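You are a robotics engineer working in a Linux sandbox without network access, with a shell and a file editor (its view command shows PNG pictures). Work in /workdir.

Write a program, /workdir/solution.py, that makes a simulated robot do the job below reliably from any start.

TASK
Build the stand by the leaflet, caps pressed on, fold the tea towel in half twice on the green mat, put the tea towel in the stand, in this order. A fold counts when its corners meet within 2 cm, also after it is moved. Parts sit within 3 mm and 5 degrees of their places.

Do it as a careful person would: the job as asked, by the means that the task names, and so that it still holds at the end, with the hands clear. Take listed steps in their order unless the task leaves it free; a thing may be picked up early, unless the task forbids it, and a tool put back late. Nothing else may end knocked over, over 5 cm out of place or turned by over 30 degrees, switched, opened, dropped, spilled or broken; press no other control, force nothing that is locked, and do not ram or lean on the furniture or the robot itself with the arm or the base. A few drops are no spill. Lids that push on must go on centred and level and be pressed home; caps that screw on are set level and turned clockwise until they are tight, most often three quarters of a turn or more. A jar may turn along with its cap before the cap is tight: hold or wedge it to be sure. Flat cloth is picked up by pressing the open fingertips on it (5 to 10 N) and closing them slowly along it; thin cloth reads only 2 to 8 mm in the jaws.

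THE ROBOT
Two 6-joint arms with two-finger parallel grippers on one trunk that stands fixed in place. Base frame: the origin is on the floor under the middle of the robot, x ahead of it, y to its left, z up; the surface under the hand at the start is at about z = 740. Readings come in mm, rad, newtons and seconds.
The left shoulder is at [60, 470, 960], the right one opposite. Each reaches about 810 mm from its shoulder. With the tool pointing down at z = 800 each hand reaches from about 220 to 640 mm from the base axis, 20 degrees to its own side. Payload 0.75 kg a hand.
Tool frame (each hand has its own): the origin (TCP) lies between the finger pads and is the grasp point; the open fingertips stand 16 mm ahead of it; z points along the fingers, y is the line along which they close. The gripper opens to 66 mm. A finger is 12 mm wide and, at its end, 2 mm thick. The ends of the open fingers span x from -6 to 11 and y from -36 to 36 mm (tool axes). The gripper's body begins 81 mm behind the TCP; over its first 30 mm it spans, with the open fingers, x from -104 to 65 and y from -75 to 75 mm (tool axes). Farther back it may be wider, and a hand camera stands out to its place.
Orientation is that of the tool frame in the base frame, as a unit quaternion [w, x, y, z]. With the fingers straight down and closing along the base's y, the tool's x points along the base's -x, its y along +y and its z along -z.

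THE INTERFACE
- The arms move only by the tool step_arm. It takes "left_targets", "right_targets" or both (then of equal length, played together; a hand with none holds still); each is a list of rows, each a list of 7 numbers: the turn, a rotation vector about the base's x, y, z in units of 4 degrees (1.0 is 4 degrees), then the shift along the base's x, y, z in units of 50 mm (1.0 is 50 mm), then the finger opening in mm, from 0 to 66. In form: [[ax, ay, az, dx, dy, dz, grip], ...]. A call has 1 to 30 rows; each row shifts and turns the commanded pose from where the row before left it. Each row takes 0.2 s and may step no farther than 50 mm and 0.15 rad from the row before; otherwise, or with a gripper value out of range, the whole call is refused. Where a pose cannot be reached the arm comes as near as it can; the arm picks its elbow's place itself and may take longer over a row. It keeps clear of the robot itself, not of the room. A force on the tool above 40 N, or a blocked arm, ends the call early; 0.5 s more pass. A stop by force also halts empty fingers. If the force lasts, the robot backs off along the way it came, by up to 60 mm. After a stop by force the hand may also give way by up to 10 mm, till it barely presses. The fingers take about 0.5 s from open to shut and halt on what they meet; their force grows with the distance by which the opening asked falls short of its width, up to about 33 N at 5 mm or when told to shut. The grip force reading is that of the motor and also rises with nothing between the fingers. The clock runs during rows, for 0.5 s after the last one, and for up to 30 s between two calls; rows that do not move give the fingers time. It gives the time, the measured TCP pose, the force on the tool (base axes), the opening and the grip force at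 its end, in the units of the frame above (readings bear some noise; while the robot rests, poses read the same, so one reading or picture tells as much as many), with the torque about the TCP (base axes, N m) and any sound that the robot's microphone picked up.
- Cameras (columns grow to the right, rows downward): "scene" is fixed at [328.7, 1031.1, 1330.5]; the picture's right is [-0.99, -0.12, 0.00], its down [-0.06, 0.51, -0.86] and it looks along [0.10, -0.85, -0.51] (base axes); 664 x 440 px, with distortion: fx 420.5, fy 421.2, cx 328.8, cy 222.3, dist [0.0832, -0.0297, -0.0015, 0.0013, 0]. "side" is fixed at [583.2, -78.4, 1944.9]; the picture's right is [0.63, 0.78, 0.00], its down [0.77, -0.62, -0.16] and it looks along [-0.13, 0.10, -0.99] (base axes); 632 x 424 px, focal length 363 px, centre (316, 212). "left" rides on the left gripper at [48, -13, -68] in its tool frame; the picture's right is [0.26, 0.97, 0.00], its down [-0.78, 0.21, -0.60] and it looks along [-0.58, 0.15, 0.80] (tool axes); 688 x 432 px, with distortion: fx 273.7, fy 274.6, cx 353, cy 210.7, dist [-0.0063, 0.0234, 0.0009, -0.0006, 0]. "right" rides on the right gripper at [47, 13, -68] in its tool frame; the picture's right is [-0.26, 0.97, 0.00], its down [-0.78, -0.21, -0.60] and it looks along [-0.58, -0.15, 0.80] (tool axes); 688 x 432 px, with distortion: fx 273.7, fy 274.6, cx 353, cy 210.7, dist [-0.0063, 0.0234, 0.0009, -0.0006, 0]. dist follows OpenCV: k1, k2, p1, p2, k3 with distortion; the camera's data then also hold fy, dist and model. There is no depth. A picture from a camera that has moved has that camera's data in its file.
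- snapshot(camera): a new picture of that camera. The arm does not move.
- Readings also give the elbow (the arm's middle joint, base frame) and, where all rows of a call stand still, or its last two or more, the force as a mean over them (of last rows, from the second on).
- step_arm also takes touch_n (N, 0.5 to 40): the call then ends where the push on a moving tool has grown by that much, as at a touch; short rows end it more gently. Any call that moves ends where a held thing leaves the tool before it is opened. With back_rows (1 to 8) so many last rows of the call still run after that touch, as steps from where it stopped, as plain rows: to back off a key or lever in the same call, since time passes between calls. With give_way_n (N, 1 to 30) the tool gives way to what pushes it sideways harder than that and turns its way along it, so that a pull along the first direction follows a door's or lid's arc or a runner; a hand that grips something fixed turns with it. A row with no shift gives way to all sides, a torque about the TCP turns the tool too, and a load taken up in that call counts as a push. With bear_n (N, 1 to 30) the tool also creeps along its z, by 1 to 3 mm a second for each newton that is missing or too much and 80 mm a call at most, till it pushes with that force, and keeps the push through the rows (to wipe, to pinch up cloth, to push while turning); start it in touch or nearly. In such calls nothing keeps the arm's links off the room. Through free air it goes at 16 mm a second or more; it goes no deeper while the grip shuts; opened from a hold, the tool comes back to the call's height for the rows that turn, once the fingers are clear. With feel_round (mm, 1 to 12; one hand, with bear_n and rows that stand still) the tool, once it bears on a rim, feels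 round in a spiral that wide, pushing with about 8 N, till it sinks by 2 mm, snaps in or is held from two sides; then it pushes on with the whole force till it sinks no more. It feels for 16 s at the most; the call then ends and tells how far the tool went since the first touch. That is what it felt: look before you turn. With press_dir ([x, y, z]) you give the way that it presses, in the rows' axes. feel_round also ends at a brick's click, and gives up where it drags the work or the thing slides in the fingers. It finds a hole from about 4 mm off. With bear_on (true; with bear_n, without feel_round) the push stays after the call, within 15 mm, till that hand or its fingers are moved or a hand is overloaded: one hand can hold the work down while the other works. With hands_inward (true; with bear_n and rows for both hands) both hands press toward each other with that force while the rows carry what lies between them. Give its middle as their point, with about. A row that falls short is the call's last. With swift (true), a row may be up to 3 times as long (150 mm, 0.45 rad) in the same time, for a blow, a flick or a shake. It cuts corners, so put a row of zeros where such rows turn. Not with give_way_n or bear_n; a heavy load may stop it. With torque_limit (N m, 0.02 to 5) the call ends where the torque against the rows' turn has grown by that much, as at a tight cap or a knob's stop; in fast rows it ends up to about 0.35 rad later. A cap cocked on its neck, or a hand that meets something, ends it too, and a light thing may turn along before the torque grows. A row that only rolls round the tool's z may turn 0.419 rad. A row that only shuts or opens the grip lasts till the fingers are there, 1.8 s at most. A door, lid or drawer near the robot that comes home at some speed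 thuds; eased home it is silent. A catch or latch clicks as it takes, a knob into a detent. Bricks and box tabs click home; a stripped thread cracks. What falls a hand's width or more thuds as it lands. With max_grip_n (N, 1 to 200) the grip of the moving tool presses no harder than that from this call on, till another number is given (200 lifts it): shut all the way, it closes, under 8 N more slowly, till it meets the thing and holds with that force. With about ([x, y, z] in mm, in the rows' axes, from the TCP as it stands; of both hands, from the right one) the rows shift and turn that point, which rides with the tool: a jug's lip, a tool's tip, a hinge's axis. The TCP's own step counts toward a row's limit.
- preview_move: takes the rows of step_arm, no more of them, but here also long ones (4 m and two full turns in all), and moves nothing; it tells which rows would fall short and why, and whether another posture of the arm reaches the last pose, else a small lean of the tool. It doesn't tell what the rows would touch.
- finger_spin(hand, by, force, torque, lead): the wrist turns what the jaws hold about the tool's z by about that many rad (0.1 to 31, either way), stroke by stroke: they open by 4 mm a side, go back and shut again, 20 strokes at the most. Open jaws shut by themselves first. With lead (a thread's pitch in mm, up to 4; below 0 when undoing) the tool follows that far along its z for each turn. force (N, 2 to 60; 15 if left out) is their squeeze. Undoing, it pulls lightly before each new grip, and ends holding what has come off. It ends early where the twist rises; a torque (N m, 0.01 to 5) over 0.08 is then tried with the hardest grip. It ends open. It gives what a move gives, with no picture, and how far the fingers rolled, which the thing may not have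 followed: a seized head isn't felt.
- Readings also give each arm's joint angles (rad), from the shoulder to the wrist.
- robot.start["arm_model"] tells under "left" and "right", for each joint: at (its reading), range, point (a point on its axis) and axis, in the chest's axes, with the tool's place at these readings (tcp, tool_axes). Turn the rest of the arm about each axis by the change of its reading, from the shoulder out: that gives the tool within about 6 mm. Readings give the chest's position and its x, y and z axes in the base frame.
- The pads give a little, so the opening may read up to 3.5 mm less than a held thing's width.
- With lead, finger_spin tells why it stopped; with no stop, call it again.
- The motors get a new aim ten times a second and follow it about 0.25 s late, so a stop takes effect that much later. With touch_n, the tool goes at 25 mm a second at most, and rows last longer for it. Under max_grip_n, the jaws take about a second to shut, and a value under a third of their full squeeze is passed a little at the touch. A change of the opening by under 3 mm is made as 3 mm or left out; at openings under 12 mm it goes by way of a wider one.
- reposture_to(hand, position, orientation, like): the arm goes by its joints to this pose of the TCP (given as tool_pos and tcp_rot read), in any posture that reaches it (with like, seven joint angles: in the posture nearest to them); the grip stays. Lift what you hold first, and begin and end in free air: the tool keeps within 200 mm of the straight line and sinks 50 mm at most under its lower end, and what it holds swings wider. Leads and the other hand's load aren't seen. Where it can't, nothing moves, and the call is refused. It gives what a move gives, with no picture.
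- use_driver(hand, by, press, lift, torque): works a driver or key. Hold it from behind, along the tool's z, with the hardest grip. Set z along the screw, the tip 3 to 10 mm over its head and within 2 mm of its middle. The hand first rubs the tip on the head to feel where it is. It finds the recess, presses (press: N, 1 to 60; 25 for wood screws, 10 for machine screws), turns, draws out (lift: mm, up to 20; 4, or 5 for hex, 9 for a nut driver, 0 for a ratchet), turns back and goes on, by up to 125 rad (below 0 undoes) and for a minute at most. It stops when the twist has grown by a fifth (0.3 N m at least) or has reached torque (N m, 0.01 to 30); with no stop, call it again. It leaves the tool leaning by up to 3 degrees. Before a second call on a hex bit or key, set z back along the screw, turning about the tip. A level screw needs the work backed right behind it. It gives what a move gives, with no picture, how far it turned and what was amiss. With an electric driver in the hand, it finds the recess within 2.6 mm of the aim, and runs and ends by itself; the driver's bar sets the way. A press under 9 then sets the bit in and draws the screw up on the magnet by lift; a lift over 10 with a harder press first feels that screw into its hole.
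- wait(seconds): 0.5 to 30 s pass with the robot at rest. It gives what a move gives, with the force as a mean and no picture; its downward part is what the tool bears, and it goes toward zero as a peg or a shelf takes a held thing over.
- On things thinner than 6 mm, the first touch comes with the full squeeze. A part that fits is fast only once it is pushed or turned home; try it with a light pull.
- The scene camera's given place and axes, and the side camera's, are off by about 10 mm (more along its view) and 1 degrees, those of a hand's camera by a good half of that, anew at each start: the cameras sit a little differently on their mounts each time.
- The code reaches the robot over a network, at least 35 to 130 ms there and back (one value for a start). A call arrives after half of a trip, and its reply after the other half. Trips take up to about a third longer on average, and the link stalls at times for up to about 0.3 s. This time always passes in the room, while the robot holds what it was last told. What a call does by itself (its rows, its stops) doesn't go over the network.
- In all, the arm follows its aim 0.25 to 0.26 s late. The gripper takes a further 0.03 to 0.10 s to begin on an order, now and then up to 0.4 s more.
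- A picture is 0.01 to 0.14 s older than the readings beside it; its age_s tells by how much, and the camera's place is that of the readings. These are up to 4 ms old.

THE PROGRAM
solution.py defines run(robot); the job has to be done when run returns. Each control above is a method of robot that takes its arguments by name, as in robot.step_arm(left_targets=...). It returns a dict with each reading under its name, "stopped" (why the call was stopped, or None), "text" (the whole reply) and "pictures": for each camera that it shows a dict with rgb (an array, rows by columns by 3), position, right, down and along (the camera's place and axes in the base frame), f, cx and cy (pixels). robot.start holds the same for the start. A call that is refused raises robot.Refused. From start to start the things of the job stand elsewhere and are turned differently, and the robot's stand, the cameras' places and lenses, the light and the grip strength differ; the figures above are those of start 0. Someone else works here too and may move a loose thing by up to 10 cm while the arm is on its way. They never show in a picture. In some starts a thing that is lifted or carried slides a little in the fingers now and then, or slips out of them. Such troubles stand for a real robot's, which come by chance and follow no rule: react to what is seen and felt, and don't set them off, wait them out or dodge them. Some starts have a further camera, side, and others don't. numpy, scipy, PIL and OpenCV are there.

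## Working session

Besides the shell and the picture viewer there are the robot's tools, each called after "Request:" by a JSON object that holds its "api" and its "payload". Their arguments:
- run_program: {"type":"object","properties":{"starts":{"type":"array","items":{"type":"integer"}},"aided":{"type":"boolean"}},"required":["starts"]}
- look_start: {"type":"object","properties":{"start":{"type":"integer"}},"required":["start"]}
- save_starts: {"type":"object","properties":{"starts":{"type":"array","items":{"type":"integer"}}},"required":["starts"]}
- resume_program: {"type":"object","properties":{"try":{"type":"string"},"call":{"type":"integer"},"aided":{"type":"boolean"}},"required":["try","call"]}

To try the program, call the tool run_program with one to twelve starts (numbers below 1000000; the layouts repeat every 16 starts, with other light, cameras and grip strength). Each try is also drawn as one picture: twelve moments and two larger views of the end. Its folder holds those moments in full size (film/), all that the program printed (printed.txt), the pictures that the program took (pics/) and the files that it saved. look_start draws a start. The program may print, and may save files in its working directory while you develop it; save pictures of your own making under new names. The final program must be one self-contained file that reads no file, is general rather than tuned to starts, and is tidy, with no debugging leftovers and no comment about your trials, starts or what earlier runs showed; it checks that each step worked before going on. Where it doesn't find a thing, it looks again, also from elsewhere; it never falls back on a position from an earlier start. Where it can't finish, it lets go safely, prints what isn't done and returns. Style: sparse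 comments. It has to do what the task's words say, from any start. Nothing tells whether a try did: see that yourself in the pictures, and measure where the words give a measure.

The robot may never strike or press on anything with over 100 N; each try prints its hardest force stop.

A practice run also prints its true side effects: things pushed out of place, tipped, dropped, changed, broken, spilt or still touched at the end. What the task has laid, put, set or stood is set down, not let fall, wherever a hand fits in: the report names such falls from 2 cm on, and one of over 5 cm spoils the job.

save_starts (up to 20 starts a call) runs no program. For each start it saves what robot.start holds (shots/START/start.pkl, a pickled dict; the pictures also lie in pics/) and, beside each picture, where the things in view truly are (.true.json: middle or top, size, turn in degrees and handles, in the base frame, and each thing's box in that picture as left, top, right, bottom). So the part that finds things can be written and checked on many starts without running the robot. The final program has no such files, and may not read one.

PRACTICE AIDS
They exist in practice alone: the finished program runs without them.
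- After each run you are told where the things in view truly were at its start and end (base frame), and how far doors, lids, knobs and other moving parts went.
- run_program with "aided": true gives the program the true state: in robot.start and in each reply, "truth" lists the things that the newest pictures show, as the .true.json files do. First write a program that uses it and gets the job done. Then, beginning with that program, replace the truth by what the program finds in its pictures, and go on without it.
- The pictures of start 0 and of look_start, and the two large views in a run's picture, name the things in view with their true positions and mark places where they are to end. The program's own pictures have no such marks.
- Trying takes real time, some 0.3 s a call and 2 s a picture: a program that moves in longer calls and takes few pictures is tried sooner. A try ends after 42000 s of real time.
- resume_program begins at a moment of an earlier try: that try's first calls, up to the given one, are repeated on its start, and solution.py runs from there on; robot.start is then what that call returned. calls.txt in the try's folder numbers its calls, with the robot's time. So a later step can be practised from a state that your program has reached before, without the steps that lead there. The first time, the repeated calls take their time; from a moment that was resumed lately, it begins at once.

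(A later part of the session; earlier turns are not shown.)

```bash
cd /workdir && ls && wc -l src/*.py
```

```text
dev
pics
runs
shots
solution.py
src
start0
view
   116 src/a_geom.py
   316 src/b_arm.py
   222 src/c_shot.py
   129 src/d_fit.py
   424 src/e_find.py
   139 src/f_hand.py
   577 src/g_build.py
   498 src/h_towel.py
    43 src/i_run.py
  2464 total
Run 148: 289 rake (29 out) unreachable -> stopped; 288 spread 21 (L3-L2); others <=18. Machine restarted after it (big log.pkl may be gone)
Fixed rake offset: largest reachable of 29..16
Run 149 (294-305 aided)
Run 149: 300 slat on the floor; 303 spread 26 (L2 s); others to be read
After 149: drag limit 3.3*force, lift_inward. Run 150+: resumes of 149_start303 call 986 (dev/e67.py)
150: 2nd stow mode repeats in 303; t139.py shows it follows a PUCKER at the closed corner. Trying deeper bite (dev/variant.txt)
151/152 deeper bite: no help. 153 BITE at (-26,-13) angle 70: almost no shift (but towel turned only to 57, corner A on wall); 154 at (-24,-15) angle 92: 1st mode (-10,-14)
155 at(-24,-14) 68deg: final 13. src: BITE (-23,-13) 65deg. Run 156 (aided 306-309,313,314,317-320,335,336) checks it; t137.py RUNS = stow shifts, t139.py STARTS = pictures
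```

```bash
cd /workdir && cat src/g_build.py
```

```text
# ---------------------------------------------------------------- building the stand

MIDDLE, ROOMY = np.array([[430.0, 0.0, CLOTH], [390.0, -30.0, CLOTH + 2]])
ACROSS = rz(np.pi / 2)
LEAFLET = [(LONG, frame([0, -DOWEL_Y, 0])), (LONG, frame([0, DOWEL_Y, 0])),
           (SHORT, frame([DOWEL_X, 0, 11], ACROSS)), (SHORT, frame([-DOWEL_X, 0, 11], ACROSS)),
           (LONG, frame([0, -DOWEL_Y, 22])), (LONG, frame([0, DOWEL_Y, 22])),
           (SHORT, frame([DOWEL_X, 0, 33], ACROSS)), (SHORT, frame([-DOWEL_X, 0, 33], ACROSS)),
           (BOARD, frame([DOWEL_X, 0, 44], ACROSS))]
CAP_SEATS = np.array([[-DOWEL_X, y, SLATS_TOP + CAP_HEIGHT / 2] for y in (-DOWEL_Y, DOWEL_Y)])
CARRY = {'left': TABLE + 50, 'right': BASE + WOOD_TOP + 22}
LEFT_VIEWS = ((300, 420, 5), (410, 330, 5), (520, 430, 5), (640, 350, 12), (750, 400, 25))
RIGHT_VIEWS = ((330, -430, 5), (500, -380, 5))
LEFT_SIDE, RIGHT_SIDE, BOTH_SIDES = ((200, 60), (900, 780)), ((180, -780), (820, -100)), ((180, -780), (900, 780))
FLAT_VIEWS, FALLEN_VIEWS = ((190, 9, 9), (250, 9, 20), (330, 22, 15)), ((260, 24, 5), (330, 24, 15))
TIPPED_VIEWS = (230, 9, 35), (260, 9, 28), (200, 9, 8), (230, 9, -20)
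PECKS = np.array([[0, 0, 0], [0, 0, 0], [0, 2, 0], [0, -2, 0], [-2, 0, 0], [2, 0, 0]])


def spine(bar, pose):
    return apply(pose, np.linspace(*bar.holes, 40)[2:-2])


def side_lean(arm, pose):
    """How far the hand has to lean across a slat at pose to reach it."""
    grip = leaned(arm, tool_pose(pose[:3, 3] + TIP * UP, bearing(pose[:, 0])), pose[:3, 3], margin=0.03)
    return np.arcsin(abs(grip[2, 1]))


def rake_pose(arm, point, heading):
    return tip_pose(point + 3 * UP, heading, least_pitch(arm, point + 3 * UP, heading, 0.08, 45))


def holds_on_edge(arm):
    return arm.opening < (SLAT_HEIGHT + SLAT_WIDTH) / 2 - 1


class Builder(Hands):
    """Puts the stand together. The left hand passes the parts to the right one by laying them on the mat."""

    def __init__(self, robot):
        super().__init__(robot)
        self.mat = self.swap = self.stand = self.board = None
        self.slats, self.caps, self.refuted, self.built, self.capped = [], [], [], [], []
        self.troubled, self.misses = False, 0

    def prepare(self):
        shots = []
        for arm in self.arms:
            self.resync(arm, tool_pose(arm.shoulder + [260, 0, 40], 0))
        for arm in self.arms:
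            for pose in calibration_poses(arm, MIDDLE):
                self.move(arm, pose)
                shots.append(self.shoot(arm, 'cal'))
            self.rest(arm)
        if calibrate(self.arms, shots, MIDDLE) > 1:
            raise Trouble('the hand cameras could not be calibrated')
        self.mat = find_mat(shots)
        self.swap = np.array([self.mat[0, 3] - 154, 0.3 * self.mat[1, 3], TABLE])

    def survey(self, arm, views):
        return [self.look(arm, np.array([x, y, TRAY]), 0, 370, 10, tilt, 'survey') for x, y, tilt in views]

    def survey_parts(self):
        """Finds the loose slats and caps; after a trouble they may lie anywhere."""
        shots, region = self.survey(self.left, LEFT_VIEWS), BOTH_SIDES if self.troubled else LEFT_SIDE
        for arm, views in zip(self.arms, ((), RIGHT_VIEWS)) if self.troubled else ():
            shots += self.survey(arm, [(x, arm.side * 130, 8) for x in (570, 400, 230)] + list(views))
            self.rest(arm)
        fitted = [apply(spot, points) for bar, spot in self.built for points in bar.shape.corners]
        shots = [shot.without(fitted + [seat + points for seat in CAP_SEATS for points in CAP], self.stand) for shot in shots]
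        self.slats, self.caps = find_slats(shots, *region), find_caps(shots, *region)
        say('SLATS', *['%s(%d,%d,%d)%.2f' % (bar.name[0], *pose[:3, 3], merit) for bar, pose, merit in self.slats], np.array(self.caps).ravel())  #dev
        return shots

    def tipped_slat(self, bar, shots):
        """A slat of that kind that lies on its edge, as (arm, bar, pose), if too few lie flat and there is one."""
        flat = [slat for slat in self.slats if slat[2] > max(0.7, 0.8 * self.slats[0][2])]
        if sum(part[0] is bar for part in flat + self.built) < 4:
            guesses = distinct(flat + [guess for shot in shots for guess in tipped_guesses(shot, TIPPED[bar])])
            guesses = [pose for kind, pose, _ in guesses if kind.tipped]
            for guess in sorted(guesses, key=lambda pose: sum(lies_along(bar, pose, other, 14) for other in self.refuted))[:5]:
                arm = self.nearer_arm(guess[:3, 3])
                try:
                    return arm, TIPPED[bar], self.measure(arm, TIPPED[bar], guess)
                except Trouble:
                    self.refuted.append(guess)
                    self.rest(arm)
        return None

    def nearer_arm(self, spot):
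        return self.left if spot[1] > -20 else self.right

    def survey_stand(self):
        shots = self.survey(self.right, RIGHT_VIEWS)
        pose, reds = find_stand(shots, self.mat, self.blocks(), *RIGHT_SIDE)
        if reds < 0.3:
            raise Trouble('the base of the stand was not found')
        self.stand = pose
        return shots

    def blocks(self):
        return [np.sort(apply(spot, block), axis=0) for bar, spot in self.built for block in bar.shape.blocks]

    def stand_shape(self):
        """Only the base and its dowels tell the exact pose; the parts on it have play."""
        return stand_shape(screens=self.blocks() + [(seat - 11, seat + 11) for seat in self.capped])

    def measure_stand(self, bar=None, held=None):
        """Brings the stand's pose up to date from two close views."""
        for surveyed in (False, True):
            ahead = bearing(self.stand[:, 0])
            shots = [self.look(self.right, apply(self.stand, spot), ahead + turn, 270, 12, tilt, 'stand')
                     for spot, turn, tilt in (([-100, 60, 0], -0.2, 16), ([100, -60, 0], 1.5, 18))]
            if bar:
                shots = [shot.without(bar.shape.corners, shot.tool @ held) for shot in shots]
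            shape = self.stand_shape()
            guesses = [search(form, self.stand, shots, np.array([6, 6, 0, 0, 0, 2])) for form in (shape, stand_shape(self.blocks()))]
            fits = [fit(shape, guess, shots, np.array([3, 3, 1, 0.1, 0.1, 1])) for guess in [self.stand] + guesses]
            pose, support = max(fits, key=lambda option: option[1])
            say('STAND', pose[:3, 3], float(deg(bearing(pose[:, 0]))), support, 'moved', (inverse(self.stand) @ pose)[:3, 3], deg(turn_of(inverse(self.stand) @ pose)))  #dev
            keep('stand', self.calls, pose, len(self.built))  #dev
            if support > (0.45 if surveyed or norm((pose - self.stand)[:2, 3]) < 3 else 0.6):
                self.stand = pose
                return shots
            self.survey_stand()
        raise Trouble('the stand was not found')

    def check_stand(self, bar, held):
        """One more look at the stand, with the hand turned as it is for a long slat."""
        shot = self.look(self.right, apply(self.stand, [-100, 60, 0]), bearing(self.stand[:, 0]) - 0.2, 230, 12, 16, 'check')
        shot = shot.without(bar.shape.corners, shot.tool @ held)
        pose, support = fit(self.stand_shape(), self.stand, [shot], np.array([1, 1, 0.1, 0.05, 0.05, 0.3]))
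        say('   check', support, (inverse(self.stand) @ pose)[:3, 3])  #dev
        if support < 0.5 or norm((pose - self.stand)[:2, 3]) > 2:
            self.measure_stand(bar, held)
        elif bar is LONG:
            self.stand = pose

    def measure(self, arm, bar, guess):
        """The pose of the bar that lies nearest to guess."""
        for _ in range(3):
            centre, shots, pose, merit = apply(guess, [0, 0, SLAT_HEIGHT]), [], guess, 0
            for view in FALLEN_VIEWS if bar is FALLEN else TIPPED_VIEWS if bar.tipped else FLAT_VIEWS:
                shots.append(self.look(arm, centre, handy(arm, centre, bearing(guess[:, 1])), *view, tag='bar'))
                if bar in (BOARD, FALLEN):
                    found = [find_board(shots[-1], bar, guess)]
                elif bar.tipped:
                    found = [find_tipped(shots[-1], bar, guess)]
                else:
                    found = [slat[1:] for slat in find_slats(shots, centre[:2] - 220, centre[:2] + 220) if slat[0] is bar]
                found = [option for option in found if norm(option[0][:2, 3] - centre[:2]) < 130]
                nearest = min(found or [(guess, 0)], key=lambda option: norm(option[0][:2, 3] - centre[:2]))
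                pose, merit = nearest if nearest[1] > merit else (pose, merit)
                say('BAR', bar.name, pose[:3, 3], float(deg(bearing(pose[:, 0]))), float(merit), len(found))  #dev
                if merit > (0.55 if bar is BOARD else 0.7):
                    break
            if merit < 0.45:
                break
            if norm(pose[:2, 3] - centre[:2]) < 20:
                return pose
            guess = pose
        raise Trouble(f'a {bar.name} is not where it was')

    def take(self, arm, bar, pose):
        """Grips a bar in its middle; returns its pose in the hand."""
        tips = apply(pose, [0, 0, SIGN_GRIP if bar is BOARD else 3.5])
        grip = tool_pose(tips + TIP * UP, handy(arm, tips, bearing(pose[:, 0])))
        grip = leaned(arm, grip, tips, margin=0.03)
        grip = raised(grip, 6 * np.abs(grip[2, :2]).sum())
        width = self.grasp(arm, grip, 22 if bar is BOARD else 38 if bar.tipped else 32)
        say('TAKE', arm.name, bar.name, width, (inverse(arm.pose) @ pose)[:3, 3], deg(np.arcsin(grip[2, :2])))  #dev
        if not (4.5 < width < 9.5 if bar is BOARD else 7.5 < width < 19.5):
            self.let_go(arm)
            raise Trouble(f'the {arm.name} hand missed a {bar.name}')
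        return squared(inverse(arm.pose) @ pose)

    def put(self, arm, held, pose, height, *by_way_of, wider=14.0):
        """Sets the held thing down at pose, carrying it at the given height."""
        tool = pose @ inverse(held)
        self.travel(arm, *by_way_of, raised(tool, height - pose[2, 3]), raised(tool, 20), height=height + (tool - pose)[2, 3])
        self.lower(arm, tool)
        self.let_go(arm, wider)

    def lay_on_swap(self, arm, held):
        """A tipped slat is set down where the hand has room to lean, so far that it settles on its face."""
        pose = frame(ROOMY if holds_on_edge(arm) else self.swap, rz(np.sign(held[0, 0]) * arm.side * np.pi / 2))
        place = frame(ROOMY + [12, 0, 7], ry(-rad(46)) @ pose[:3, :3]) if holds_on_edge(arm) else pose
        clear_of_leaflet = shifted(arm.goal, [min(self.mat[0, 3] + 20 - arm.goal[0, 3], 0), 0, CARRY[arm.name] + held[2, 3] - arm.goal[2, 3]])
        self.put(arm, held, place, CARRY[arm.name], *[clear_of_leaflet] * (arm is self.left))
        return pose

    def park_board(self, lift):
        """Eases the price board up by lift and takes it out between the dowels to a bare spot of the table."""
        if self.board is not None:
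            self.stand_board_up()
        arm, shots = self.right, self.survey_stand()
        pose = self.measure(arm, BOARD, self.stand @ frame(axes=ACROSS) if self.board is None else self.board)
        footprint = [[x, y, 0] for x in range(-120, 121, 10) for y in (-20, 0, 20)]
        spots = [raised(self.stand @ frame([x, y, 0]), TABLE - BASE) for x, y in ((0, -190), (40, -190), (80, -190), (0, -170))]
        spot = max(spots, key=lambda spot: min(share_of(WOOD, apply(spot, footprint), shots), 0.95))
        held = self.take(arm, BOARD, pose)
        spot = spot if held[0, 0] < 0 else spot @ HALF_TURN
        between = np.abs(apply(inverse(self.stand) @ pose, BOARD.holes)[:, 0]).max() < 70
        height = BASE + 12 if between else CARRY[arm.name]
        gate = at_height(spots[0][:3, 3], height + held[2, 3])
        try:
            self.move(arm, raised(arm.goal, lift), speed=8)
            self.put(arm, held, spot, height, *(frame(gate, tool[:3, :3]) for tool in (arm.goal, spot @ inverse(held))))
        finally:
            level = BASE if apply(inverse(self.stand), arm.goal[:3, 3])[1] > -113 else TABLE
            self.board = frame(at_height(arm.goal[:3, 3], level), rz(bearing((arm.goal @ held)[:, 0])))
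        self.measure_stand()

    def stand_board_up(self):
        """If the price board has fallen, the right hand holds it up by its edges for the left one to take by its faces."""
        left, right = self.arms
        try:
            pose = self.measure(right, FALLEN, self.board)
        except Trouble:
            return
        gap = -113 - apply(inverse(self.stand) @ pose, [45, 21, 0])[1] - SIGN_TOP / 2
        if -20 < gap < 25:
            self.shove(right, at_height(apply(pose, [0, 15, 0]), TABLE + 9), (gap - 45) * self.stand[:3, 1])
            pose = self.measure(right, FALLEN, shifted(pose, (gap - 40) * self.stand[:3, 1]))
        tips = at_height(apply(pose, [45, 21, 0]), self.board[2, 3] + 1.5)
        if not 47 < self.grasp(right, leaned(right, tip_pose(tips, handy(right, tips, bearing(pose[:, 0]))), tips), OPEN) < 56:
            self.let_go(right)
            raise Trouble('the right hand missed the fallen price board')
        aloft, grip = frame(ROOMY + 160 * UP, rz(-0.4) @ rx(np.pi / 4)), tip_pose(SIGN_GRIP * UP, np.pi)
        tool = aloft @ frame([0, -SLAT_HEIGHT / 2, SLAT_WIDTH / 2], rz(np.pi) @ rx(np.pi / 2)) @ grip
        self.travel(right, aloft @ inverse(pose) @ right.pose)
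        self.travel(left, shifted(tool, -90 * tool[:3, 2]), opening=40)
        self.move(left, tool, speed=50)
        self.settle(left, right, within=1.5)
        self.shoot(left, 'handover'); peek(self, 'handover')  #dev
        if not 4.5 < self.jaws(left, 0) < 11:
            self.let_go(left, OPEN)
            raise Trouble('the left hand missed the price board')
        say('HANDOVER', left.opening, right.opening, left.force, right.force)  #dev
        self.let_go(right)
        self.rest(right)
        self.board = frame(self.swap, ACROSS)
        self.put(left, inverse(grip), self.board, CARRY['left'])
        self.rest(left)
        self.board = self.measure(right, BOARD, self.board)

    def bring_near(self, arm, bar, pose):
        """Rakes a slat toward the robot with the shut fingers until it can be gripped, as far as the table is bare."""
        centre, heading = pose[:3, 3], arm.natural_heading(pose[:3, 3])
        ahead = toward(heading + wrap(bearing(pose[:, 1]) - heading, np.pi))
        shot, by = self.look(arm, centre - 125 * ahead, heading, 260, 4, 4, 'lane'), -20 * ahead
        while norm(by) < 120 and side_lean(arm, shifted(pose, by)) > rad(11):
            lane = apply(shifted(pose, by - 24 * ahead - SLAT_HEIGHT * UP), np.linspace(*bar.holes * [1.1, 1, 1], 40))
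            if share_of(WOOD, lane, [shot]) < 0.93:
                break
            by -= 5 * ahead
        behind = next((gap for gap in range(29, 16, -1) if arm.margin(rake_pose(arm, centre + gap * ahead, heading)) > -0.035), 16)
        hook = [rake_pose(arm, point, heading) for point in np.linspace(centre + behind * ahead, centre + 18 * ahead + by, 4)]
< truncated lines 262-291 >
...pose)

    def hand_over(self, arm, bar, pose):
        pose = self.lay_on_swap(arm, self.take(arm, bar, pose))
        self.rest(arm)
        return pose

    def take_to_mount(self, bar, guess):
        """The right hand takes a bar; returns its exact pose in the hand and a picture of it there."""
        arm = self.right
        pose = self.measure(arm, bar, guess)
        if pose[:3, 0] @ guess[:3, 0] < 0:
            pose = pose @ HALF_TURN
        held = self.take(arm, bar, pose)
        if bar is not BOARD and holds_on_edge(arm):
            return self.take_to_mount(bar, self.lay_on_swap(arm, held))
        shot = self.shoot(arm, 'ref')
        pose, support = fit(bar.shape, shot.tool @ held, [shot], np.array([0.01, 1, 0.1, 0.1, 0.1, 0.5]))
        held = inverse(shot.tool) @ pose
        say('HELD', held[:3, 3], float(deg(wrap(bearing(held[:, 0]), np.pi))), deg(held[2, :2]), support)  #dev
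        if support < 0.3 and bar is not BOARD:
            raise Trouble(f'a {bar.name} does not lie in the hand as it should')
        return held, shot

    def lift_inward(self, arm):
        """Lifts a part away from the table's edge, so that it stays on the table if it falls."""
        self.move(arm, raised(arm.goal, 15), frame([self.mat[0, 3] - 50, arm.goal[1, 3], CLEAR], arm.goal[:3, :3]))

    def wiggle(self, arm, held, depth, bias):
        """Sinks by depth while the ends of the held bar wander, so that each hole passes over its dowel."""
        start, rows = arm.goal, []
        for k in range(1, 41):
            wrist = frame(-HAND * UP, spin(held[:3, 1] * rad(0.65) * np.sin(np.pi * k / 10))) @ frame(HAND * UP)
            swing = held @ frame(axes=rz(rad(1.3) * np.sin(np.pi * k / 4))) @ inverse(held)
            rows.append(arm.reading_for(raised(start, -depth * k / 40) @ wrist @ swing) + bias)
        arm.goal = raised(start, -depth)
        return self.send({arm: rows})

    def mount(self, bar, spot, held, before):
        """Threads the held bar on its dowels, the taller one first, and lowers it; False if it is still in the hand."""
        arm, ends = self.right, bar.holes * [1, 1, 0]
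        tool = self.stand @ spot @ inverse(held)
        if bar is not BOARD and tool[:3, 0] @ toward(handy(arm, tool[:3, 3], heading_of(tool))) > 0:
            spot = spot @ HALF_TURN
        tops = np.where(apply(spot, ends)[:, 0] > 0, WOOD_TOP, RED_TOP)

        def pivot(tag):
            rough, fine = pivot_in_hand(before, self.shoot(arm, tag), bar, held)
            return rough - error if np.isnan(fine) else fine

        def heights(angle):
            return apply(inverse(self.stand) @ arm.pose @ pivoted(held, angle), ends)[:, 2]

        if bar is not BOARD:
            self.lift_inward(arm)
        self.check_stand(bar, held)
        place = self.stand @ shifted(spot, PECKS[self.misses % len(PECKS)])
        aim = raised(place, tops.max() - spot[2, 3]) @ inverse(held)
        self.travel(arm, raised(aim, 20), height=aim[2, 3] + 20)
        bias = self.home_in(arm, raised(aim, 6), within=0.55)
        rough, fine = pivot_in_hand(before, self.shoot(arm, 'hover'), bar, held)
        seat = raised(arm.goal, (place @ inverse(held) - arm.goal)[2, 3])
        at = (apply(inverse(self.stand) @ arm.pose @ held, ends) - apply(spot, ends))[:, :2].ravel()  #dev
        if abs(rough) > rad(1.8) if np.isnan(fine) else not -1.1 < deg(fine) < 0.6:
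            say('SLID')  #dev
            self.move(arm, raised(aim, 30))
            return False
        error = np.nan_to_num(rough - fine)
        angle = rough - error
        for top in np.unique(tops)[::-1]:
            stopped = self.wiggle(arm, held, heights(angle)[tops == top].max() - top + 6, bias)
            if not stopped and heights(angle).min() > top - 4.5 and bar is not LONG:
                self.press(arm, [6, 10], aim[2, 3] - 4)
            angle = pivot('engaged')
            say('PECK', bar.name, self.misses, heights(angle) - tops, float(deg(angle)), at, (apply(inverse(self.stand) @ arm.pose @ held, ends) - apply(spot, ends))[:, :2].ravel(), arm.force)  #dev
            if stopped or heights(angle)[tops == top].max() > top - 2:
                break
        else:
            self.sink(arm, [raised(seat, -2)], bias, 3.0)
            if heights(angle).mean() > spot[2, 3] + 2:
                self.press(arm, [6, 10], seat[2, 3] + 1)
            say('SEAT', heights(0) - spot[2, 3], arm.force, (inverse(self.stand @ spot) @ arm.pose @ held)[:3, 3])  #dev
            if heights(0).mean() < spot[2, 3] + 5.5:
                self.let_go(arm)
                return True
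            angle = pivot('stuck')
        self.misses += 1
        level = raised(place, min(heights(angle).max(), tops.max()) - spot[2, 3]) @ inverse(pivoted(held, angle))
        level = level if abs(angle) > rad(4) else arm.goal
        self.move(arm, level, raised(level, aim[2, 3] + 35 - level[2, 3]), speed=60)
        if arm.force[2] > -5.5 or abs(pivot('lifted') - angle) < rad(6):
            return False
        self.move(arm, level, speed=60)
        self.let_go(arm)
        raise Trouble(f'a {bar.name} sticks on its dowels')

    def fetch_and_mount(self, bar, spot):
        self.misses = 0
        if bar is BOARD and self.troubled:
            self.stand_board_up()
        guess = self.board if bar is BOARD else self.pass_slat(bar)
        for _ in range(10):
            held, before = self.take_to_mount(bar, guess)
            if self.mount(bar, spot, held, before):
                return
            if bar is BOARD:
                self.put(self.right, held, self.right.taken @ held, CARRY['right'])
            else:
                guess = self.lay_on_swap(self.right, held)
            self.measure_stand()
        raise Trouble(f'a {bar.name} does not go on its dowels')

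    def sits(self, bar, spot, felt):
        """Whether the pictures show the bar at its spot; they have to show it more clearly if it was not felt to seat."""
        shots = self.measure_stand()
        share = share_of(bar.colour, spine(bar, self.stand @ spot), shots)
        _, support = fit(bar.shape, self.stand @ spot, shots, np.array([1, 1, 1, 0.1, 0.1, 0.3]))
        say('BUILT', len(self.built), float(share), float(support), 'call', self.calls, felt)  #dev
        return support + 0.3 * share > (0.5 if bar is BOARD else 0.58 if felt else 0.89) and (felt or share > 0.5)

    def add(self, count):
        """Puts on the part that the leaflet has after so many others."""
        bar, spot = LEAFLET[count]
        if len(self.built) == count:
            if not (self.troubled and self.sits(bar, spot, felt=False)):
                self.fetch_and_mount(bar, spot)
            self.built.append((bar, spot))
        if not self.sits(bar, spot, felt=True):
            self.built.pop()
            raise Trouble(f'a {bar.name} is not in its place')

    def measure_cap(self, arm, spot, least=0.8):
        """The pose of the cap near spot, and how well it fits."""
        for _ in range(3):
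            heading = arm.natural_heading(spot)
            shots = [self.look(arm, spot, heading, 160, 14, 12, 'cap')]
            found = find_caps(shots, spot[:2] - 130, spot[:2] + 130, spot[2])
            if not found:
                break
            aimed, spot = spot, min(found, key=lambda cap: norm(cap - spot))
            if norm(aimed - spot) < 25:
                shots.append(self.look(arm, spot, heading - arm.side * 0.5, 190, 14, 38, 'cap'))
                pose, overlap = cap_pose(shots, spot)
                say('CAP', pose[:3, 3], pose[:3, 2], overlap)  #dev
                if overlap > least:
                    return pose, overlap
        raise Trouble('a cap is not where it was')

    def take_cap(self, arm, pose, grip):
        width = self.grasp(arm, grip, 38)
        say('TAKE cap', width, (inverse(arm.pose) @ pose)[:3, 3], deg(np.arcsin(grip[2, :2])))  #dev
        if not 19 < width < 25:
            self.let_go(arm)
            raise Trouble(f'the {arm.name} hand missed a cap')
        held = inverse(arm.pose) @ pose
        held[1, 3] = 0
        return held

    def take_upright_cap(self, arm, pose):
        tips = pose[:3, 3] - 2 * UP
        grip = leaned(arm, tool_pose(tips + TIP * UP, arm.natural_heading(tips)), pose[:3, 3] + 3 * UP, margin=0.01)
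        return self.take_cap(arm, frame(pose[:3, 3], rz(heading_of(grip))), grip)

    def put_cap(self, arm, held, tool):
        """Sets the held cap down at the place of tool, with the hand turned that way; it rights itself from a small tilt."""
        axes, heading = (tool @ held)[:3, :3], arm.natural_heading(arm.goal[:3, 3])
        place = frame(tool[:3, 3] - (np.concatenate(CAP) @ axes[2]).min() * UP, axes)
        nearer = arm.shoulder + min(norm((arm.goal[:3, 3] - arm.shoulder)[:2]), 500) * toward(heading)
        self.put(arm, held, place, CARRY[arm.name] + 5, tool_pose(at_height(nearer, CARRY[arm.name] + 20), heading), wider=24)
        return place[:3, 3]

    def turn_cap(self, arm, pose):
        """Takes a cap that is not upright with the hand leaning one way and sets it down leaning the other."""
        centre, head = pose[:3, 3], pose[:3, 2]
        heading = bearing(head) if head[2] > -0.9 else arm.natural_heading(centre)
        way = np.sign(toward(heading) @ toward(handy(arm, centre, heading)))
        roomy = centre[0] + 140 * np.cos(heading) > 240
        grip = tool_pose(centre, handy(arm, centre, heading), -way * rad(33) * roomy)
        held = self.take_cap(arm, pose, leaned(arm, shifted(grip, -9 * grip[:3, 2]), centre, margin=0.03))
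        return self.put_cap(arm, held, tool_pose(self.swap + [0, arm.side * 100 * (way < 0), 0], -arm.side * np.pi / 2, way * rad(35)))

    def upright_cap(self, arm, spot):
        for _ in range(7):
            pose, _ = self.measure_cap(arm, spot)
            if pose[2, 2] > 0.9:
                return pose
            spot = self.turn_cap(arm, pose)
        raise Trouble('a cap does not stand upright')

    def pass_cap(self):
        """Stands a cap where the right hand takes it."""
        if not self.caps:
            self.survey_parts()
        if not self.caps:
            raise Trouble('no cap was found')
        self.caps.sort(key=lambda spot: norm(spot - self.swap))
        spot = self.caps.pop(0)
        arm = self.nearer_arm(spot)
        pose = self.upright_cap(arm, spot)
        spot = pose[:3, 3]
        if norm((spot - self.swap)[:2]) > 35:
            held = self.take_upright_cap(arm, pose)
            spot = self.put_cap(arm, held, tool_pose(self.swap, arm.natural_heading(self.swap), min(np.arccos(-held[2, 2]), rad(22))))
        self.rest(arm)
        return spot

    def over_dowel(self, seat, held):
        """The tool's pose in which the held cap stands on top of that seat's dowel."""
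        arm = self.right
        for again in (False, True):
            if again:
                self.measure_stand()
            top = apply(self.stand, at_height(seat, RED_TOP))
            heading = arm.natural_heading(top)
            shot = self.look(arm, top, heading, 125, 14, 10, 'stub')
            stub, overlap = match(STUB, frame(top), [shot], [red_near(shot, top - 5 * UP, 12)], [2, 2, 0, 0])
            if overlap > 0.7:
                break
        cap = shot.tool @ held
        seen, covers = match(CAP, cap, [shot], [red_near(shot, cap[:3, 3], 15)], [1, 1, 0, 0])
        say('STUB', stub[:3, 3] - top, overlap, 'in hand', (inverse(cap) @ seen)[:3, 3], covers)  #dev
        if overlap < 0.7 or covers < 0.75 or norm((seen - cap)[:3, 3]) > 4:
            raise Trouble('a cap or its dowel is not where it was')
        return frame(stub[:3, 3] + CAP_HEIGHT / 2 * UP, rz(heading - arm.side * CAMERA_TURN)) @ inverse(seen) @ shot.tool

    def set_cap(self, seat):
        """Fetches a cap and feels it onto its dowel. It is only let go once it has sunk."""
        arm = self.right
        held = self.take_upright_cap(arm, self.upright_cap(arm, self.pass_cap()))
        self.lift_inward(arm)
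        for _ in range(3):
            aim = self.over_dowel(seat, held)
            self.move(arm, raised(aim, 22))
            bias = self.home_in(arm, raised(aim, 5), within=0.5)
            self.sink(arm, [raised(arm.goal, -4)], bias, 1.0)
            say('   touch', (arm.pose - aim)[:3, 3], arm.force); t = self.clock  #dev
            felt = self.send({arm: [arm.aim] * 3}, bear_n=8, feel_round=4, press_dir=[0, 0, -1])
            say('CAPSUNK', self.clock - t, (arm.pose - aim)[:3, 3], arm.opening, felt)  #dev
            went = (arm.pose - aim)[:3, 3]
            if went[2] < -5 and norm(went[:2]) < 7 or self.snaps > len(self.capped):
                self.let_go(arm, 24)
                self.measure_stand()
                return
            self.move(arm, raised(arm.goal, 40), speed=60)
            self.resync(arm, arm.goal)
        raise Trouble('a cap does not go on its dowel')

    def cap_sits(self, seat):
        """Whether there is a cap on that seat's dowel. A cocked one is squeezed upright, across the way that it was held."""
        arm, place = self.right, apply(self.stand, seat)
        try:
            pose, overlap = self.measure_cap(arm, place, 0.6)
        except Trouble:
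            return False
        say('CAPPED', pose[:3, 3] - place, overlap)  #dev
        if norm(pose[:3, 3] - place) > 18:
            return False
        if overlap < 0.86 and self.snaps == len(self.capped):
            self.grasp(arm, tool_pose(place + TIP * UP, arm.natural_heading(place) + np.pi / 2), 50)
            self.let_go(arm)
        return True

    def press_cap(self, seat):
        arm, head = self.right, apply(self.stand, seat + CAP_HEIGHT / 2 * UP)
        above = tool_pose(head + (TIP + 3) * UP, arm.natural_heading(head))
        self.travel(arm, raised(above, 40), raised(above, 14), opening=0)
        self.settle(arm, within=1.5, tries=3)
        self.follow({arm: [above]}, speed=30)
        self.press(arm, [5, 8, 12, 16, 20, 25, 30] if self.snaps == len(self.capped) else [], 0)
        say('PROUD', apply(inverse(self.stand) @ arm.pose, TIP * UP)[2] - SLATS_TOP - CAP_HEIGHT)  #dev
        self.move(arm, raised(arm.pose, 40), speed=60)
        self.jaws(arm, OPEN)

    def add_cap(self, count):
        """Puts on the cap that comes after so many others. Each snaps once as it goes home."""
        seat = CAP_SEATS[count]
        if len(self.capped) == count:
            if not (self.troubled and self.cap_sits(seat)):
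                self.set_cap(seat)
                if not self.cap_sits(seat):
                    raise Trouble('a cap did not stay on its dowel')
            if self.snaps == count:
                self.press_cap(seat)
            if self.snaps == count:
                raise Trouble('a cap is not home')
            self.capped.append(seat)
        self.measure_stand()
```

```bash
cd /workdir && sed -n 260,295p src/g_build.py; cat src/i_run.py
```

```text
        behind = next((gap for gap in range(29, 16, -1) if arm.margin(rake_pose(arm, centre + gap * ahead, heading)) > -0.035), 16)
        hook = [rake_pose(arm, point, heading) for point in np.linspace(centre + behind * ahead, centre + 18 * ahead + by, 4)]
        self.travel(arm, raised(hook[0], 45), raised(hook[0], 18), opening=0)
        self.settle(arm, within=2)
        self.move_together({arm: hook[:1]}, speed=30, push={arm: -2 * UP})
        say('DRAG', centre, by, apply(arm.pose, TIP * UP) - apply(arm.goal, TIP * UP), arm.force); self.shoot(arm, 'rake')  #dev
        self.move_together({arm: hook[1:]}, speed=40, push={arm: -2 * UP})
        self.move(arm, raised(shifted(hook[-1], 6 * ahead), 50), speed=100)
        self.jaws(arm, OPEN)
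        return shifted(pose, by)

    def pass_slat(self, bar):
        """Lays a slat of that kind where the right hand takes it: a tipped or stray one first, else the nearest."""
        if not any(slat[0] is bar for slat in self.slats):
            shots = self.survey_parts()
            tipped = self.troubled and self.tipped_slat(bar, shots)
            if tipped:
                return self.hand_over(*tipped)
        ranks = {k: (merit < 0.75, pose[1, 3] > 130, norm(pose[:2, 3] - self.left.shoulder[:2]))
                 for k, (kind, pose, merit) in enumerate(self.slats) if kind is bar}
        if not ranks:
            raise Trouble(f'no {bar.name} was found')
        pose = self.slats.pop(min(ranks, key=ranks.get))[1]
        if norm(pose[:2, 3] - self.swap[:2]) < 30:
            return pose
        arm = self.nearer_arm(pose[:3, 3])
        pose = self.measure(arm, bar, pose)
        for _ in range(3):
            if side_lean(arm, pose) < rad(17):
                break
            pose = self.measure(arm, bar, self.bring_near(arm, bar, pose))
        return self.hand_over(arm, bar, pose)

    def hand_over(self, arm, bar, pose):
        pose = self.lay_on_swap(arm, self.take(arm, bar, pose))
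        self.rest(arm)


# ---------------------------------------------------------------- the whole job

class Job(Folder):
    def steps(self):
        steps = [('calibrating the hands', self.prepare), ('clearing the base', self.clear_base), ('making room', self.make_room)]
        steps += [(f'part {count + 1} of the stand', functools.partial(self.add, count)) for count in range(len(LEAFLET))]
        steps += [(f'cap {count + 1}', functools.partial(self.add_cap, count)) for count in range(len(CAP_SEATS))]
        return steps + [('the first fold', self.fold_lengthwise), ('the second fold', self.fold_across),
                        ('smoothing the hem', self.smooth), ('matching the corners', self.match_corners),
                        ('putting the towel in the stand', self.stow), ('tidying it there', self.match_again)]

    def make_room(self):
        self.square_towel(22)
        self.free_hands()

    def attempt(self, step):
        """Runs a step; returns what went wrong, if anything did."""
        try:
            step()
        except (Trouble, self.robot.Refused) as trouble:
            say('TROUBLE', self.calls, trouble, '|', *[f.name for f in traceback.extract_tb(trouble.__traceback__)[1:]]); peek(self, 'trouble')  #dev
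            return trouble
        return None

    def work(self, steps):
        for done, (name, step) in enumerate(steps):
            for self.troubled in [False] + 7 * [True]:
                trouble = self.attempt(step)
                if trouble is None:
                    break
                self.slats, self.caps = [], []
                self.attempt(self.free_hands)
            else:
                print(f'Stopped at {name}: {trouble}. Not done: {", ".join(name for name, _ in steps[done:])}.')
                return
            checkpoint(self, name)  #dev


def run(robot):
    job = Job(robot)
    job.work(job.steps())
```

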